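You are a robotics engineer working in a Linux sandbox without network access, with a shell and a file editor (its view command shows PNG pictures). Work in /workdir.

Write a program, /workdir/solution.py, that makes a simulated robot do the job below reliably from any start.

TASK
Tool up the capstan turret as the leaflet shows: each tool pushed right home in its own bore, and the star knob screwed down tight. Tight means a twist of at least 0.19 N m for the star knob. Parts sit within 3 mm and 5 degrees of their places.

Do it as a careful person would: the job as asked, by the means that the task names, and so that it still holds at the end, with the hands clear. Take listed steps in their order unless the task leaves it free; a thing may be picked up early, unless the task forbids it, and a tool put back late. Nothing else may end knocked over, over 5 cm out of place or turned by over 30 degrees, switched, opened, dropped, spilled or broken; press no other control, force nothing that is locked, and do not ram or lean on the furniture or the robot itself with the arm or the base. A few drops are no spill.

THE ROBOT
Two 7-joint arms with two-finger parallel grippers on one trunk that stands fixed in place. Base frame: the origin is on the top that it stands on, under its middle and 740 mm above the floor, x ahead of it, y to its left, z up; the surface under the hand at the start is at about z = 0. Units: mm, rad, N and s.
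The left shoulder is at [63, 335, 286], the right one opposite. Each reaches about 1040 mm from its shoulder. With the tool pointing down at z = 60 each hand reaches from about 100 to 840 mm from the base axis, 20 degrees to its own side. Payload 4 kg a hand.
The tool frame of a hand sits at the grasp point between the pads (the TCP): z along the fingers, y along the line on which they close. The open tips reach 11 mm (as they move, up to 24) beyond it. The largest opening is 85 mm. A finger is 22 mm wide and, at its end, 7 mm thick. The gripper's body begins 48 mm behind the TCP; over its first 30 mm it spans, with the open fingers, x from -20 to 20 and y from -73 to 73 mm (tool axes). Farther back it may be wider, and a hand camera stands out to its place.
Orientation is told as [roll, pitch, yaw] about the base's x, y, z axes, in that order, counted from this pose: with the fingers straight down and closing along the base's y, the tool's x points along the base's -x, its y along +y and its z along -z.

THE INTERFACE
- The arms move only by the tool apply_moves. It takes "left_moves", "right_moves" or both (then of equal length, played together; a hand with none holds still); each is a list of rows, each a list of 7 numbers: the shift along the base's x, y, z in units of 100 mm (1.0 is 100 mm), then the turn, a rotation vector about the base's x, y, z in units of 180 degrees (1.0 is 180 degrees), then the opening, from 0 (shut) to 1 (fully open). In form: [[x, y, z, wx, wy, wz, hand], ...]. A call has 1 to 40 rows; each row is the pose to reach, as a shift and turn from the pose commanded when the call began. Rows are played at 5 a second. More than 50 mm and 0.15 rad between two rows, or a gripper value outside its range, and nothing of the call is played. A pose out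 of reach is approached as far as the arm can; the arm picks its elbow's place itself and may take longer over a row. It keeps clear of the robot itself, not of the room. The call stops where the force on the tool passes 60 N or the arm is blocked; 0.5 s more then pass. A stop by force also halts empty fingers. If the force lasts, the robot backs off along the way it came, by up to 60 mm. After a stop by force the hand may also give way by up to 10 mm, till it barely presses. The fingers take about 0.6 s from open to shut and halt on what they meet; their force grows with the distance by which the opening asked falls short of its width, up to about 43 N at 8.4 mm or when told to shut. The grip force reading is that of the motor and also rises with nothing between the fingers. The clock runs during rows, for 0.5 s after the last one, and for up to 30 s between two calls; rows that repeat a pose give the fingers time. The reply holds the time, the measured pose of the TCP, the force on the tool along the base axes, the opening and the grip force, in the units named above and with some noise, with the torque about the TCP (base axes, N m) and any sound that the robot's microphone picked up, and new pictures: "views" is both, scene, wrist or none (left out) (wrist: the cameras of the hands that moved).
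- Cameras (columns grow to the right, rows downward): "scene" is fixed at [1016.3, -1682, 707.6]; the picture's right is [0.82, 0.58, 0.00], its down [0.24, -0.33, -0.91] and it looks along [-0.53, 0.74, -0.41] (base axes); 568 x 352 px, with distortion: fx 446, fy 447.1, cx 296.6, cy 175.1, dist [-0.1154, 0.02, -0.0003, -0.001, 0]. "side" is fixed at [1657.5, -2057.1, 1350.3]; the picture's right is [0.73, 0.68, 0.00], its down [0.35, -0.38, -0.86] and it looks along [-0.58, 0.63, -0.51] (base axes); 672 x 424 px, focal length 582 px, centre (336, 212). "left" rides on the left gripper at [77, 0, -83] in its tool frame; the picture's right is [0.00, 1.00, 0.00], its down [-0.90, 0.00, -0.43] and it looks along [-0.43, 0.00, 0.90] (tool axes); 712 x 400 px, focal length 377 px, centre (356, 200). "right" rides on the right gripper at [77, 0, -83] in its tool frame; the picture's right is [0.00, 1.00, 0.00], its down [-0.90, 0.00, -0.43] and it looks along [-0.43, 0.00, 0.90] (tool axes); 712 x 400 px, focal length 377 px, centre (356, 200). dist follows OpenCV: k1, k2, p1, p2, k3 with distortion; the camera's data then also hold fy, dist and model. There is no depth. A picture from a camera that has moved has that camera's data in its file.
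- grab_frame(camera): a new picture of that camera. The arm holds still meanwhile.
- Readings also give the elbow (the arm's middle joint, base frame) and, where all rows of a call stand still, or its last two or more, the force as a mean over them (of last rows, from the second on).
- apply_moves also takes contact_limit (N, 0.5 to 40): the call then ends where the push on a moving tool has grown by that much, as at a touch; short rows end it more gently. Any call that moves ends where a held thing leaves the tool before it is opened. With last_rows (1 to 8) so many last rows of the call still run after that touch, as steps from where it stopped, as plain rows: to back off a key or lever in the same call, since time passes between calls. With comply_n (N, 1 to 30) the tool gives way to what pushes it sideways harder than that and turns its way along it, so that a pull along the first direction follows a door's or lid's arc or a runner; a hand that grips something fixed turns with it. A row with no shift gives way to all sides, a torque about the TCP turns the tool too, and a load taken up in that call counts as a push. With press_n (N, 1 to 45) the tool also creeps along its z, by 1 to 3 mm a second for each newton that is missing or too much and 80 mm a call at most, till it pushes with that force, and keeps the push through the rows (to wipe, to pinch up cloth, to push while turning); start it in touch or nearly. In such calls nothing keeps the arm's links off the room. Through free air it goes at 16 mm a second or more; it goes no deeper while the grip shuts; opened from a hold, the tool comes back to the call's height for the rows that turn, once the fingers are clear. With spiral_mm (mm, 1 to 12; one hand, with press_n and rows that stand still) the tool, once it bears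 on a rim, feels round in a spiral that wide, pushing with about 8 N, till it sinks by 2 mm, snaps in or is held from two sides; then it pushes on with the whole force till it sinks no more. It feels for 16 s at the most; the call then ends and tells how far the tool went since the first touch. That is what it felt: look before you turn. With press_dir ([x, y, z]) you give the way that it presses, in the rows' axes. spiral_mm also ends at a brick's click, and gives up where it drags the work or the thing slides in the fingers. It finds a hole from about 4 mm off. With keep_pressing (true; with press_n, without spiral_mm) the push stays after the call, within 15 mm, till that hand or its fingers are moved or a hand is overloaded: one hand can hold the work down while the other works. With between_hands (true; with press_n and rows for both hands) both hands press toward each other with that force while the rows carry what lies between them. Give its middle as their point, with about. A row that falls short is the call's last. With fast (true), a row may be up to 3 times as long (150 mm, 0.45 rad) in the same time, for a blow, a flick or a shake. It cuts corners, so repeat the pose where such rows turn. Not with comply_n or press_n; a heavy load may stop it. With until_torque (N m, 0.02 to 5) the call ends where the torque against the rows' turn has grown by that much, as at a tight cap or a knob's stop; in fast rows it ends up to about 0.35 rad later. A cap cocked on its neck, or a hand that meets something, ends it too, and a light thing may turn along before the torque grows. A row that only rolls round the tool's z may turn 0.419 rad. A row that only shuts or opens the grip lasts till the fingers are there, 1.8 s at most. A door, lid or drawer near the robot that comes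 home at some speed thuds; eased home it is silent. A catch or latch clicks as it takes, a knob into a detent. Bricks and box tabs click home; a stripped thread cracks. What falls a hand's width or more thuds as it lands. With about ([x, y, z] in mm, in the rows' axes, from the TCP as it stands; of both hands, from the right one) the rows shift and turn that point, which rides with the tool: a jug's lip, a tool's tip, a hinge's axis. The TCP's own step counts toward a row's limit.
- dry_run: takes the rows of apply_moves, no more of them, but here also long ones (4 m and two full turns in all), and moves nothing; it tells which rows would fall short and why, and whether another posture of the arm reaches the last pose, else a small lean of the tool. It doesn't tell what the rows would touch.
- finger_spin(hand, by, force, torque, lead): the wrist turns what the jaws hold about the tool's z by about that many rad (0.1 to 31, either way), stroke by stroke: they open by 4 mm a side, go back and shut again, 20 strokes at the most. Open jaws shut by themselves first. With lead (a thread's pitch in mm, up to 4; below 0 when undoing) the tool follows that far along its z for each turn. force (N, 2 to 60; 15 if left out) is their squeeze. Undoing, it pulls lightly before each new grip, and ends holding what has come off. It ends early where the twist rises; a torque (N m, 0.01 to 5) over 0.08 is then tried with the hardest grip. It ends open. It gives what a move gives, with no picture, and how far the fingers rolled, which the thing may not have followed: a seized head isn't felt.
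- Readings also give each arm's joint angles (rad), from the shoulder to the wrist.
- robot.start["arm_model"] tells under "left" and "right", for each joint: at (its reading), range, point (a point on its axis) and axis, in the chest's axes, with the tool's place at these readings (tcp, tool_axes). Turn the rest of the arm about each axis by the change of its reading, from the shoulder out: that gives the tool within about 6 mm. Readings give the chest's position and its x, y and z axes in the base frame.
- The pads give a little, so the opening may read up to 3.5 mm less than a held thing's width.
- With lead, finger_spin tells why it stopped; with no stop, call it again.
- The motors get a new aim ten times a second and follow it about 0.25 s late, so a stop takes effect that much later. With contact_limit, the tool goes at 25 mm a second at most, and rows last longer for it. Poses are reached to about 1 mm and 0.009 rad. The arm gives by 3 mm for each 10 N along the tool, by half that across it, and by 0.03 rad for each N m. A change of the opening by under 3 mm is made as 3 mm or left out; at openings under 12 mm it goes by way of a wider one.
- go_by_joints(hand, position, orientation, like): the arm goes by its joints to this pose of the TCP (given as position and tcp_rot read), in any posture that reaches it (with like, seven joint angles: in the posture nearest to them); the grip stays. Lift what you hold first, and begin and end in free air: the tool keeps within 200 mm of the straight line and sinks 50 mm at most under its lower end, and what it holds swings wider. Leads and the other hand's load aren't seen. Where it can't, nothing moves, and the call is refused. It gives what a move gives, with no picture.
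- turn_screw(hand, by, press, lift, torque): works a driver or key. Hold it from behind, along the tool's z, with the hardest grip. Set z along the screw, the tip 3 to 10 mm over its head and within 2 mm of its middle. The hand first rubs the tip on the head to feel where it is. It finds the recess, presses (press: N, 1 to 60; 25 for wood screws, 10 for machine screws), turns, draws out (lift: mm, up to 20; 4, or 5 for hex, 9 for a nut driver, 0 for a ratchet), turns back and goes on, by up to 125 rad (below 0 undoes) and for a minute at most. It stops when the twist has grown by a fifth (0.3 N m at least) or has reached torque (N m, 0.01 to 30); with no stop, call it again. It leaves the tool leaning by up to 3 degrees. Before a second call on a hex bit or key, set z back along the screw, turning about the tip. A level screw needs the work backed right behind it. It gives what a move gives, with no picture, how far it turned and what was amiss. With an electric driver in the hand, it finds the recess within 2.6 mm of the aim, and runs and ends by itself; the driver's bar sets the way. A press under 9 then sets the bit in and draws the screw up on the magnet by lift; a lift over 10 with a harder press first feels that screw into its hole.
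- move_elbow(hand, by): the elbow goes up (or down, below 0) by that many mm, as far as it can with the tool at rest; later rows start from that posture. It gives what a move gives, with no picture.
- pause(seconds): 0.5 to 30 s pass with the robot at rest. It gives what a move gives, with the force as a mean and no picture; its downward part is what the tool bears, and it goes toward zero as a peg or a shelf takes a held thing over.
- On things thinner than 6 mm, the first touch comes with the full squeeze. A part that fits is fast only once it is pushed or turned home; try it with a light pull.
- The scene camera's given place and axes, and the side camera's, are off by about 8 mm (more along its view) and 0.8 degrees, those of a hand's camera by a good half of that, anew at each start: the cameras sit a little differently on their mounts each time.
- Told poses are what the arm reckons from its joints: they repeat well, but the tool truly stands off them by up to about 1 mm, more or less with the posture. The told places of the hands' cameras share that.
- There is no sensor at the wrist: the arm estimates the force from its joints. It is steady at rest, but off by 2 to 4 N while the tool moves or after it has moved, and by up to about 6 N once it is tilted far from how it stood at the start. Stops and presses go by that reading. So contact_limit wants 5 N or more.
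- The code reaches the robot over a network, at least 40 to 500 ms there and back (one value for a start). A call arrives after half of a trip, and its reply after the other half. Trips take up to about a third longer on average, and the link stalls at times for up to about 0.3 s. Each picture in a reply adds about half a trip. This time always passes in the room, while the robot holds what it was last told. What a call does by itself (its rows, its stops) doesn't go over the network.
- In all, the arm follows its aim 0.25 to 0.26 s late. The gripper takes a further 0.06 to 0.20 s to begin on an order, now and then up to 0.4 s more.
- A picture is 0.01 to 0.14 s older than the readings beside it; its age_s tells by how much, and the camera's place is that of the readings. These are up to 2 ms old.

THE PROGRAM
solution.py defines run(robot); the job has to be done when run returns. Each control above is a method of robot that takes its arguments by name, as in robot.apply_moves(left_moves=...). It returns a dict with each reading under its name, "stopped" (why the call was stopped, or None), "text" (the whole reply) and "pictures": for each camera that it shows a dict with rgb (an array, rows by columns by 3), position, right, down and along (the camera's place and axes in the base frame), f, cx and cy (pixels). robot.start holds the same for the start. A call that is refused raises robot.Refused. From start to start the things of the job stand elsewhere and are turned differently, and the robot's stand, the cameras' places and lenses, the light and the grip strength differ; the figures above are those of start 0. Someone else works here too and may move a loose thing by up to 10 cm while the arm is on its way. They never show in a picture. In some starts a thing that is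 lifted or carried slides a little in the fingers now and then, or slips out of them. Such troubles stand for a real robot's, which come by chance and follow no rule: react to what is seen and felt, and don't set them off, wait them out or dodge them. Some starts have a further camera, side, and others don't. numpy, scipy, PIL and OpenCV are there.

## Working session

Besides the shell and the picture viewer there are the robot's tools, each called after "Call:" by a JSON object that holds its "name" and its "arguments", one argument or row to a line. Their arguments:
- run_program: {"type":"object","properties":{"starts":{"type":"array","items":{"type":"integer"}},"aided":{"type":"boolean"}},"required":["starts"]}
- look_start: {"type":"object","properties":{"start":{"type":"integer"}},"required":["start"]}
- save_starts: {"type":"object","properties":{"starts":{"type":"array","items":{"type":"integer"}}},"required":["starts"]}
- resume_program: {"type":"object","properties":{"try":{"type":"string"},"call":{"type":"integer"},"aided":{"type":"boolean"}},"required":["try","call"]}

Start 0 reads:
time_s: 0.0
left_position: [543.0, -21.0, 284.5]
left_tcp_rot: [0.0, 0.0, 0.0]
left_contact_force: [0.0, 0.0, 0.0]
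left_wrist_torque: [0.0, 0.0, 0.0]
left_grip_width: 85.3
left_gripper_force: 0.0
left_joint angles: [0.545, 0.75, -0.211, 0.838, 0.143, 1.567, 2.44]
left_elbow: [307.0, 187.0, 594.9]
right_position: [208.8, -781.6, 291.8]
right_tcp_rot: [0.0, 0.0, 0.0]
right_contact_force: [0.0, 0.0, 0.0]
right_wrist_torque: [0.0, 0.0, 0.0]
right_grip_width: 85.3
right_gripper_force: 0.1
right_joint angles: [-0.838, 0.454, 0.661, 1.4, -0.279, 1.381, -1.641]
right_elbow: [181.2, -474.0, 662.0]
chest position: [-0.0, 0.1, 285.7]
chest axes: [[1.0, 0.0, 0.0], [0.0, 1.0, 0.0], [0.0, 0.0, 1.0]]
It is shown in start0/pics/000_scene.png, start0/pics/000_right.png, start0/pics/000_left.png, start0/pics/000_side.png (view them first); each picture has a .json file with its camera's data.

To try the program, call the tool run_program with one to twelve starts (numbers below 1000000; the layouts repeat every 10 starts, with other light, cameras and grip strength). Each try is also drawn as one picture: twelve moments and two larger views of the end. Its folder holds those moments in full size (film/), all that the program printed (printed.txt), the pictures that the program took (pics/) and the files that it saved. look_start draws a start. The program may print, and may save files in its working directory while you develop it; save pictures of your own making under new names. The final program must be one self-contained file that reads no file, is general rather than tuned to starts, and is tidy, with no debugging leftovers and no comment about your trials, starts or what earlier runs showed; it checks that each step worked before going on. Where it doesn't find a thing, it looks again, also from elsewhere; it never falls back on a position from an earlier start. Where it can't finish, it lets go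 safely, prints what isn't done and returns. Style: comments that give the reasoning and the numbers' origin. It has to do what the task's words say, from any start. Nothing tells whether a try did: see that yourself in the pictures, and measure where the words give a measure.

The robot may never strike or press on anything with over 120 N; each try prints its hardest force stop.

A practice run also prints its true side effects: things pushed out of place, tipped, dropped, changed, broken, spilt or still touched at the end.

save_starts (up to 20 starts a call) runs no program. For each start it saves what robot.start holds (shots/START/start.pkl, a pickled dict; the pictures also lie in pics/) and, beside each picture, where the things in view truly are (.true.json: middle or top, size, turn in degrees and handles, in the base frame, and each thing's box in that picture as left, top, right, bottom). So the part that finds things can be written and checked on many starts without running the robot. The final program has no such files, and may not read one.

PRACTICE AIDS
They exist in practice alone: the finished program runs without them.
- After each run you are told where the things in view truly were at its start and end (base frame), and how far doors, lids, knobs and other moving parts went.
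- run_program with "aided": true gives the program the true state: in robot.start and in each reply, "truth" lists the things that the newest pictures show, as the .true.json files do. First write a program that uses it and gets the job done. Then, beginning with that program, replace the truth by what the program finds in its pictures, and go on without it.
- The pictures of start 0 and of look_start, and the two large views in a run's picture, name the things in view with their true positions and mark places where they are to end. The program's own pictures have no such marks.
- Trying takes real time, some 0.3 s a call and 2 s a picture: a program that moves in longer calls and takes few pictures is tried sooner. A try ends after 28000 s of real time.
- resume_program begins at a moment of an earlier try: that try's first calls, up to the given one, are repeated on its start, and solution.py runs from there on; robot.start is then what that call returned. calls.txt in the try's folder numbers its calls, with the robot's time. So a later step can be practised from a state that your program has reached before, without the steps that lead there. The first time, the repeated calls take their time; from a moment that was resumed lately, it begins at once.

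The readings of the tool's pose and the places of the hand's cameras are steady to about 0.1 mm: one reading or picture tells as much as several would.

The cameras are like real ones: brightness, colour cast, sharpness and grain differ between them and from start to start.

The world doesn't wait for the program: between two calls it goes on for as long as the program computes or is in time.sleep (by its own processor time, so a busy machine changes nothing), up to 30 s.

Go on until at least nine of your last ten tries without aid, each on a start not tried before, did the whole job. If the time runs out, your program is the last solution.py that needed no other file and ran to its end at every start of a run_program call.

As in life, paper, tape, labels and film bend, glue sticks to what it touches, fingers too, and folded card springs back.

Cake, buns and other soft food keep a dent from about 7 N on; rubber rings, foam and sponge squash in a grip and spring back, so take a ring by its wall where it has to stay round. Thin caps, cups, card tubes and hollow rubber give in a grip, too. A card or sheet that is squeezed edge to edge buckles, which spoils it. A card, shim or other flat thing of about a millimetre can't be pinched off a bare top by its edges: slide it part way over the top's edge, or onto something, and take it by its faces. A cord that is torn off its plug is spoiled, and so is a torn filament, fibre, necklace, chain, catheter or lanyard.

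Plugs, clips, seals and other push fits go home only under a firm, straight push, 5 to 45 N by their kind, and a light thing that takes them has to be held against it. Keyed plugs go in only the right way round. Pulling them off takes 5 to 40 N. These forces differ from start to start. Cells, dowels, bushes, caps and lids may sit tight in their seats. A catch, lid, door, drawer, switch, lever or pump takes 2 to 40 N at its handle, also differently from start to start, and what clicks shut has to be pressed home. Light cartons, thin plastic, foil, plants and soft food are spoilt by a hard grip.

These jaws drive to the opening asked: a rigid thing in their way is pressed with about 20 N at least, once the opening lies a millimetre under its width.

```bash
cd /workdir; ls -laR . | head -60; for f in start0/pics/*.json; do echo $f; cat $f; echo; done; nproc; python3 -V
```

```text
.:
total 16
drwxr-xr-x  4 agent agent 4096 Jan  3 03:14 .
drwxr-xr-x 22 root  root  4096 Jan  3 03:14 ..
drwxr-xr-x  2 agent agent 4096 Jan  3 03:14 pics
drwxr-xr-x  3 agent agent 4096 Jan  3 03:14 start0

./pics:
total 8
drwxr-xr-x 2 agent agent 4096 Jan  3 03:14 .
drwxr-xr-x 4 agent agent 4096 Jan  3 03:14 ..

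./start0:
total 12
drwxr-xr-x 3 agent agent 4096 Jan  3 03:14 .
drwxr-xr-x 4 agent agent 4096 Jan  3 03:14 ..
drwxr-xr-x 2 agent agent 4096 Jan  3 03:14 pics

./start0/pics:
total 1392
drwxr-xr-x 2 agent agent   4096 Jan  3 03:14 .
drwxr-xr-x 3 agent agent   4096 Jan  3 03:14 ..
-rw-r--r-- 1 agent agent    193 Jan  1  1970 000_left.json
-rw-r--r-- 1 agent agent 270761 Jan  1  1970 000_left.png
-rw-r--r-- 1 agent agent    193 Jan  1  1970 000_right.json
-rw-r--r-- 1 agent agent 423320 Jan  1  1970 000_right.png
-rw-r--r-- 1 agent agent    273 Jan  1  1970 000_scene.json
-rw-r--r-- 1 agent agent 307633 Jan  1  1970 000_scene.png
-rw-r--r-- 1 agent agent    197 Jan  1  1970 000_side.json
-rw-r--r-- 1 agent agent 388380 Jan  1  1970 000_side.png
start0/pics/000_left.json
{"position": [466.4, -20.0, 366.6], "right": [-0.0008, 1.0, -0.0002], "down": [0.9026, 0.0008, 0.4304], "along": [0.4304, 0.0001, -0.9026], "f": 376.7, "cx": 356.0, "cy": 200.0, "age_s": 0.033}
start0/pics/000_right.json
{"position": [131.0, -782.9, 373.9], "right": [-0.0005, 1.0, -0.0005], "down": [0.902, 0.0006, 0.4319], "along": [0.4319, -0.0003, -0.902], "f": 376.7, "cx": 356.0, "cy": 200.0, "age_s": 0.022}
start0/pics/000_scene.json
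{"position": [1016.3, -1682.0, 707.6], "right": [0.8155, 0.5788, 0.0], "down": [0.2374, -0.3345, -0.912], "along": [-0.5279, 0.7437, -0.4101], "f": 446.0, "cx": 296.6, "cy": 175.1, "fy": 447.1, "dist": [-0.1154, 0.02, -0.0003, -0.001, 0], "model": "radial", "age_s": 0.073}
start0/pics/000_side.json
{"position": [1657.5, -2057.1, 1350.3], "right": [0.7342, 0.679, 0.0], "down": [0.3488, -0.3772, -0.8579], "along": [-0.5825, 0.6299, -0.5138], "f": 582.5, "cx": 336.0, "cy": 212.0, "age_s": 0.083}
2
Python 3.13.15
```

View /workdir/start0/pics/000_scene.png

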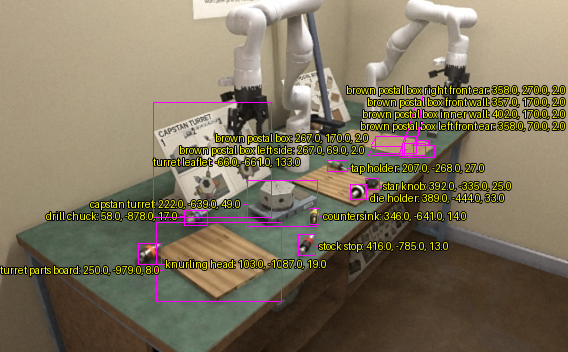

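View /workdir/start0/pics/000_left.png

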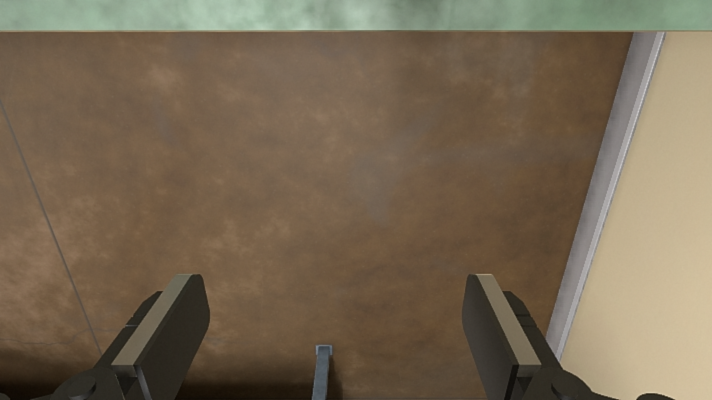

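View /workdir/start0/pics/000_right.png

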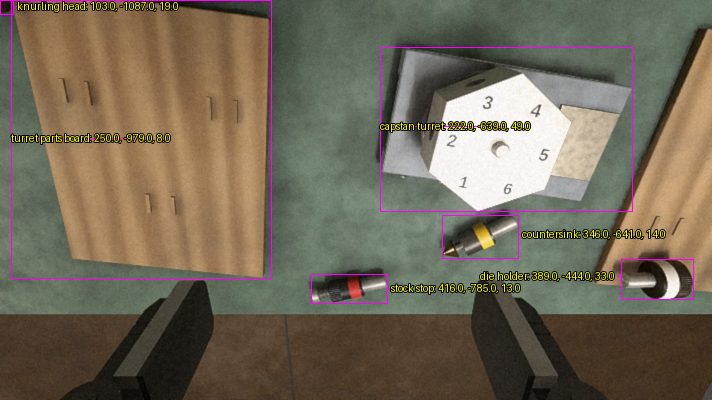

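View /workdir/start0/pics/000_side.png

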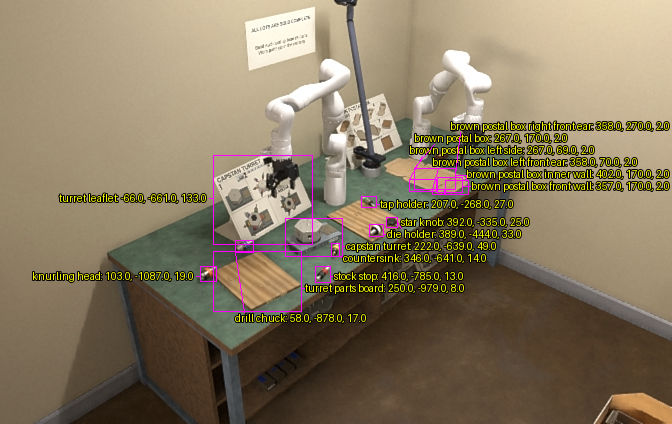

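Call:
{"name": "save_starts", "arguments": {
  "starts": [0,1,2,3,4,5,6,7,8,9,10,11,12,13,14,15,16,17,18,19]
}}

```text
shots/0: start.pkl, pics/000_scene.true.json, pics/000_right.true.json, pics/000_left.true.json, pics/000_side.true.json
shots/1: start.pkl, pics/000_scene.true.json, pics/000_right.true.json, pics/000_left.true.json, pics/000_side.true.json
shots/2: start.pkl, pics/000_scene.true.json, pics/000_right.true.json, pics/000_left.true.json, pics/000_side.true.json
shots/3: start.pkl, pics/000_scene.true.json, pics/000_right.true.json, pics/000_left.true.json, pics/000_side.true.json
shots/4: start.pkl, pics/000_scene.true.json, pics/000_right.true.json, pics/000_left.true.json, pics/000_side.true.json
shots/5: start.pkl, pics/000_scene.true.json, pics/000_right.true.json, pics/000_left.true.json, pics/000_side.true.json
shots/6: start.pkl, pics/000_scene.true.json, pics/000_right.true.json, pics/000_left.true.json, pics/000_side.true.json
shots/7: start.pkl, pics/000_scene.true.json, pics/000_right.true.json, pics/000_left.true.json, pics/000_side.true.json
shots/8: start.pkl, pics/000_scene.true.json, pics/000_right.true.json, pics/000_left.true.json, pics/000_side.true.json
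shots/9: start.pkl, pics/000_scene.true.json, pics/000_right.true.json, pics/000_left.true.json, pics/000_side.true.json
shots/10: start.pkl, pics/000_scene.true.json, pics/000_right.true.json, pics/000_left.true.json, pics/000_side.true.json
shots/11: start.pkl, pics/000_scene.true.json, pics/000_right.true.json, pics/000_left.true.json, pics/000_side.true.json
shots/12: start.pkl, pics/000_scene.true.json, pics/000_right.true.json, pics/000_left.true.json, pics/000_side.true.json
shots/13: start.pkl, pics/000_scene.true.json, pics/000_right.true.json, pics/000_left.true.json, pics/000_side.true.json
shots/14: start.pkl, pics/000_scene.true.json, pics/000_right.true.json, pics/000_left.true.json, pics/000_side.true.json
shots/15: start.pkl, pics/000_scene.true.json, pics/000_right.true.json, pics/000_left.true.json, pics/000_side.true.json
shots/16: start.pkl, pics/000_scene.true.json, pics/000_right.true.json, pics/000_left.true.json, pics/000_side.true.json
shots/17: start.pkl, pics/000_scene.true.json, pics/000_right.true.json, pics/000_left.true.json, pics/000_side.true.json
shots/18: start.pkl, pics/000_scene.true.json, pics/000_right.true.json, pics/000_left.true.json, pics/000_side.true.json
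shots/19: start.pkl, pics/000_scene.true.json, pics/000_right.true.json, pics/000_left.true.json, pics/000_side.true.json
```

```bash
cd /workdir; ls shots/0 shots/0/pics; cat shots/0/pics/000_scene.true.json; echo; cat shots/0/pics/000_right.true.json; python3 -c "
import pickle,pprint
s=pickle.load(open('shots/0/start.pkl','rb'))
for k,v in s.items():
    if k=='pictures':
        for c,p in v.items(): print(c,{a:(b if a!='rgb' else b.shape) for a,b in p.items()})
    else: print(k,':',v)
"; pip list 2>/dev/null
```

```text
shots/0:
pics
start.pkl

shots/0/pics:
000_left.json
000_left.png
000_left.true.json
000_right.json
000_right.png
000_right.true.json
000_scene.json
000_scene.png
000_scene.true.json
000_side.json
000_side.png
000_side.true.json
{"time_s": 0.0, "things": [{"name": "capstan turret", "centre": [222.0, -639.0, 49.0], "size": [210.0, 116.0, 98.0], "yaw": 81.0, "tilt": 0, "foot_top_z": [0.0, 98.0], "box": [247, 180, 317, 226]}, {"name": "stock stop", "centre": [416.0, -785.0, 13.0], "size": [90.0, 26.0, 26.0], "yaw": -76.0, "tilt": 0, "foot_top_z": [0.0, 26.0], "box": [298, 234, 315, 255]}, {"name": "countersink", "centre": [346.0, -641.0, 14.0], "size": [86.0, 27.0, 27.0], "yaw": -60.0, "tilt": 0, "foot_top_z": [0.0, 27.0], "box": [309, 208, 319, 224]}, {"name": "drill chuck", "centre": [58.0, -878.0, 17.0], "size": [90.0, 33.0, 33.0], "yaw": -89.0, "tilt": 180, "foot_top_z": [0.0, 33.0], "box": [184, 210, 207, 225]}, {"name": "tap holder", "centre": [207.0, -268.0, 27.0], "size": [102.0, 29.0, 29.0], "yaw": -15.0, "tilt": 0, "foot_top_z": [12.0, 41.0], "box": [327, 160, 347, 171]}, {"name": "knurling head", "centre": [103.0, -1087.0, 19.0], "size": [74.0, 37.0, 37.0], "yaw": -82.0, "tilt": 68, "foot_top_z": [-6.0, 45.0], "box": [138, 243, 161, 264]},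 {"name": "die holder", "centre": [389.0, -444.0, 33.0], "size": [62.0, 41.0, 41.0], "yaw": 93.0, "tilt": 0, "foot_top_z": [12.0, 53.0], "box": [350, 184, 366, 199]}, {"name": "star knob", "centre": [392.0, -335.0, 25.0], "size": [45.0, 49.0, 26.0], "yaw": 120.0, "tilt": 0, "foot_top_z": [12.0, 39.0], "box": [365, 178, 379, 189]}, {"name": "turret parts board", "centre": [250.0, -979.0, 8.0], "size": [220.0, 280.0, 15.0], "yaw": 83.0, "tilt": 0, "foot_top_z": [0.0, 15.0], "box": [156, 222, 281, 301]}, {"name": "brown postal box left front ear", "centre": [358.0, 70.0, 2.0], "handles": [[376.0, 78.0, 2.0]], "moves": "turns", "axis": [0.0, -1.0, 0.0], "pivot": [335.0, 69.0, 2.0], "now": 0.0, "shut_open": [90.0, 0.0], "box": [399, 153, 413, 157]}, {"name": "turret leaflet", "centre": [-66.0, -661.0, 133.0], "size": [420.0, 193.0, 265.0], "yaw": 94.0, "tilt": 0, "foot_top_z": [0.0, 265.0], "box": [153, 102, 271, 217]}, {"name": "brown postal box inner wall", "centre": [402.0, 170.0, 2.0], "handles": [[412.0, 170.0, 2.0]], "moves": "turns", "axis": [0.0, -1.0, 0.0], "pivot": [383.0, 170.0, 2.0], "now": 0.0, "shut_open": [90.0, 0.0], "box": [413, 145, 434, 157]}, {"name": "brown postal box front wall", "centre": [357.0, 170.0, 2.0], "moves": "turns", "axis": [0.0, -1.0, 0.0], "pivot": [338.0, 170.0, 2.0], "now": -0.0, "shut_open": [90.0, 0.0], "box": [404, 143, 425, 155]}, {"name": "brown postal box left side", "centre": [267.0, 69.0, 2.0], "moves": "turns", "axis": [-1.0, 0.0, 0.0], "pivot": [267.0, 88.0, 2.0], "now": 0.0, "shut_open": [90.0, 0.0], "box": [371, 146, 402, 155]}, {"name": "brown postal box", "centre": [267.0, 170.0, 2.0], "size": [163.0, 143.0, 3.0], "yaw": 90.0, "tilt": 0, "foot_top_z": [0.0, 3.0], "box": [375, 136, 416, 153]}, {"name": "brown postal box right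 front ear", "centre": [358.0, 270.0, 2.0], "handles": [[376.0, 266.0, 2.0]], "moves": "turns", "axis": [0.0, -1.0, 0.0], "pivot": [335.0, 271.0, 2.0], "now": 0.0, "shut_open": [90.0, 0.0], "box": [417, 140, 428, 145]}]}
{"time_s": 0.0, "things": [{"name": "capstan turret", "centre": [222.0, -639.0, 49.0], "size": [210.0, 116.0, 98.0], "yaw": 81.0, "tilt": 0, "foot_top_z": [0.0, 98.0], "box": [380, 47, 632, 211]}, {"name": "stock stop", "centre": [416.0, -785.0, 13.0], "size": [90.0, 26.0, 26.0], "yaw": -76.0, "tilt": 0, "foot_top_z": [0.0, 26.0], "box": [311, 274, 387, 303]}, {"name": "countersink", "centre": [346.0, -641.0, 14.0], "size": [86.0, 27.0, 27.0], "yaw": -60.0, "tilt": 0, "foot_top_z": [0.0, 27.0], "box": [442, 215, 518, 258]}, {"name": "drill chuck", "centre": [58.0, -878.0, 17.0], "size": [90.0, 33.0, 33.0], "yaw": -89.0, "tilt": 180, "foot_top_z": [0.0, 33.0]}, {"name": "tap holder", "centre": [207.0, -268.0, 27.0], "size": [102.0, 29.0, 29.0], "yaw": -15.0, "tilt": 0, "foot_top_z": [12.0, 41.0]}, {"name": "knurling head", "centre": [103.0, -1087.0, 19.0], "size": [74.0, 37.0, 37.0], "yaw": -82.0, "tilt": 68, "foot_top_z": [-6.0, 45.0], "box": [0, 0, 13, 14]}, {"name": "die holder", "centre": [389.0, -444.0, 33.0], "size": [62.0, 41.0, 41.0], "yaw": 93.0, "tilt": 0, "foot_top_z": [12.0, 53.0], "box": [621, 259, 693, 299]}, {"name": "star knob", "centre": [392.0, -335.0, 25.0], "size": [45.0, 49.0, 26.0], "yaw": 120.0, "tilt": 0, "foot_top_z": [12.0, 39.0]}, {"name": "turret parts board", "centre": [250.0, -979.0, 8.0], "size": [220.0, 280.0, 15.0], "yaw": 83.0, "tilt": 0, "foot_top_z": [0.0, 15.0], "box": [11, 0, 271, 278]}, {"name": "brown postal box left front ear", "centre": [358.0, 70.0, 2.0], "handles": [[376.0, 78.0, 2.0]], "moves": "turns", "axis":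 [0.0, -1.0, 0.0], "pivot": [335.0, 69.0, 2.0], "now": 0.0, "shut_open": [90.0, 0.0]}, {"name": "turret leaflet", "centre": [-66.0, -661.0, 133.0], "size": [420.0, 193.0, 265.0], "yaw": 94.0, "tilt": 0, "foot_top_z": [0.0, 265.0]}, {"name": "brown postal box inner wall", "centre": [402.0, 170.0, 2.0], "handles": [[412.0, 170.0, 2.0]], "moves": "turns", "axis": [0.0, -1.0, 0.0], "pivot": [383.0, 170.0, 2.0], "now": 0.0, "shut_open": [90.0, 0.0]}, {"name": "brown postal box front wall", "centre": [357.0, 170.0, 2.0], "moves": "turns", "axis": [0.0, -1.0, 0.0], "pivot": [338.0, 170.0, 2.0], "now": -0.0, "shut_open": [90.0, 0.0]}, {"name": "brown postal box left side", "centre": [267.0, 69.0, 2.0], "moves": "turns", "axis": [-1.0, 0.0, 0.0], "pivot": [267.0, 88.0, 2.0], "now": 0.0, "shut_open": [90.0, 0.0]}, {"name": "brown postal box", "centre": [267.0, 170.0, 2.0], "size": [163.0, 143.0, 3.0], "yaw": 90.0, "tilt": 0, "foot_top_z": [0.0, 3.0]}, {"name": "brown postal box right front ear", "centre": [358.0, 270.0, 2.0], "handles": [[376.0, 266.0, 2.0]], "moves": "turns", "axis": [0.0, -1.0, 0.0], "pivot": [335.0, 271.0, 2.0], "now": 0.0, "shut_open": [90.0, 0.0]}]}stopped : None
text : time_s: 0.0
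left_position: [543.0, -21.0, 284.5]
left_tcp_rot: [0.0, 0.0, 0.0]
left_contact_force: [0.0, 0.0, 0.0]
left_wrist_torque: [0.0, 0.0, 0.0]
left_grip_width: 85.3
left_gripper_force: 0.0
left_joint angles: [0.545, 0.75, -0.211, 0.838, 0.143, 1.567, 2.44]
left_elbow: [307.0, 187.0, 594.9]
right_position: [208.8, -781.6, 291.8]
right_tcp_rot: [0.0, 0.0, 0.0]
right_contact_force: [0.0, 0.0, 0.0]
right_wrist_torque: [0.0, 0.0, 0.0]
right_grip_width: 85.3
right_gripper_force: 0.1
right_joint angles: [-0.838, 0.454, 0.661, 1.4, -0.279, 1.381, -1.641]
right_elbow: [181.2, -474.0, 662.0]
chest position: [-0.0, 0.1, 285.7]
chest axes: [[1.0, 0.0, 0.0], [0.0, 1.0, 0.0], [0.0, 0.0, 1.0]]
time_s : 0.0
left_position : [543.0, -21.0, 284.5]
left_tcp_rot : [0.0, 0.0, 0.0]
left_contact_force : [0.0, 0.0, 0.0]
left_wrist_torque : [0.0, 0.0, 0.0]
left_grip_width : 85.3
left_gripper_force : 0.0
left_joint angles : [0.545, 0.75, -0.211, 0.838, 0.143, 1.567, 2.44]
left_elbow : [307.0, 187.0, 594.9]
right_position : [208.8, -781.6, 291.8]
right_tcp_rot : [0.0, 0.0, 0.0]
right_contact_force : [0.0, 0.0, 0.0]
right_wrist_torque : [0.0, 0.0, 0.0]
right_grip_width : 85.3
right_gripper_force : 0.1
right_joint angles : [-0.838, 0.454, 0.661, 1.4, -0.279, 1.381, -1.641]
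right_elbow : [181.2, -474.0, 662.0]
chest position : [-0.0, 0.1, 285.7]
chest axes : [[1.0, 0.0, 0.0], [0.0, 1.0, 0.0], [0.0, 0.0, 1.0]]
scene {'position': array([ 1016.3, -1682. ,   707.6]), 'right': array([0.8155, 0.5788, 0.    ]), 'down': array([ 0.2374, -0.3345, -0.912 ]), 'along': array([-0.5279,  0.7437, -0.4101]), 'f': 446.0, 'cx': 296.6, 'cy': 175.1, 'fy': 447.1, 'dist': array([-0.1154,  0.02  , -0.0003, -0.001 ,  0.    ]), 'model': 'radial', 'age_s': 0.073, 'rgb': (352, 568, 3)}
right {'position': array([ 131. , -782.9,  373.9]), 'right': array([-5.e-04,  1.e+00, -5.e-04]), 'down': array([9.020e-01, 6.000e-04, 4.319e-01]), 'along': array([ 4.319e-01, -3.000e-04, -9.020e-01]), 'f': 376.7, 'cx': 356.0, 'cy': 200.0, 'age_s': 0.022, 'rgb': (400, 712, 3)}
left {'position': array([466.4, -20. , 366.6]), 'right': array([-8.e-04,  1.e+00, -2.e-04]), 'down': array([9.026e-01, 8.000e-04, 4.304e-01]), 'along': array([ 4.304e-01,  1.000e-04, -9.026e-01]), 'f': 376.7, 'cx': 356.0, 'cy': 200.0, 'age_s': 0.033, 'rgb': (400, 712, 3)}
side {'position': array([ 1657.5, -2057.1,  1350.3]), 'right': array([0.7342, 0.679 , 0.    ]), 'down': array([ 0.3488, -0.3772, -0.8579]), 'along': array([-0.5825,  0.6299, -0.5138]), 'f': 582.5, 'cx': 336.0, 'cy': 212.0, 'age_s': 0.083, 'rgb': (424, 672, 3)}
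arm_model : {'left': {'at': [0.54437, 0.74979, -0.21153, 0.83723, 0.14329, 1.56643, 2.44067], 'range': [[-3.05433, 3.05433], [-2.19911, 2.19911], [-3.05433, 3.05433], [0.03491, 2.53073], [-3.05433, 3.05433], [-2.04204, 2.04204], [-3.05433, 3.05433]], 'point': [[60.0, 330.0, -128.3], [62.8, 334.6, 0.0], [188.7, 265.8, 154.0], [307.3, 186.7, 308.9], [462.5, 47.5, 308.8], [543.4, -21.0, 308.2], [543.1, -21.1, 140.8]], 'axis': [[0.0, 0.0, -1.0], [0.5178, 0.8555, 0.0], [0.583, -0.3529, 0.7318], [0.6378, 0.7568, -0.1431], [0.7642, -0.6449, -0.0049], [0.645, 0.7642, -0.0004], [-0.0007, 0.0, -1.0]], 'slides': [False, False, False, False, False, False, False], 'tcp': [543.0, -21.1, -1.3], 'tool_axes': [[-1.0, 0.0, 0.0007], [0.0, 1.0, 0.0], [-0.0007, 0.0, -1.0]]}, 'right': {'at': [-0.83758, 0.45431, 0.66165, 1.39993, -0.27873, 1.38073, -1.63991], 'range': [[-3.05433, 3.05433], [-2.19911, 2.19911], [-3.05433, 3.05433], [0.03491, 2.53073], [-3.05433, 3.05433], [-2.04204, 2.04204], [-3.05433, 3.05433]], 'point': [[60.0, -330.0, -128.3], [56.0, -333.6, 0.0], [113.1, -406.5, 189.1], [181.0, -474.3, 376.4], [201.2, -677.8, 335.4], [208.5, -781.5, 315.4], [208.8, -781.6, 148.0]], 'axis': [[0.0, 0.0, 1.0], [0.743, 0.6693, 0.0], [-0.2938, 0.3261, -0.8985], [0.9557, 0.1179, -0.2697], [-0.0676, 0.9797, 0.1885], [0.9976, 0.0688, 0.0005], [-0.0006, 0.0005, 1.0]], 'slides': [False, False, False, False, False, False, False], 'tcp': [208.8, -781.7, 5.9], 'tool_axes': [[-1.0, 0.0003, -0.0006], [0.0003, 1.0, -0.0005], [0.0006, -0.0005, -1.0]]}}
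```

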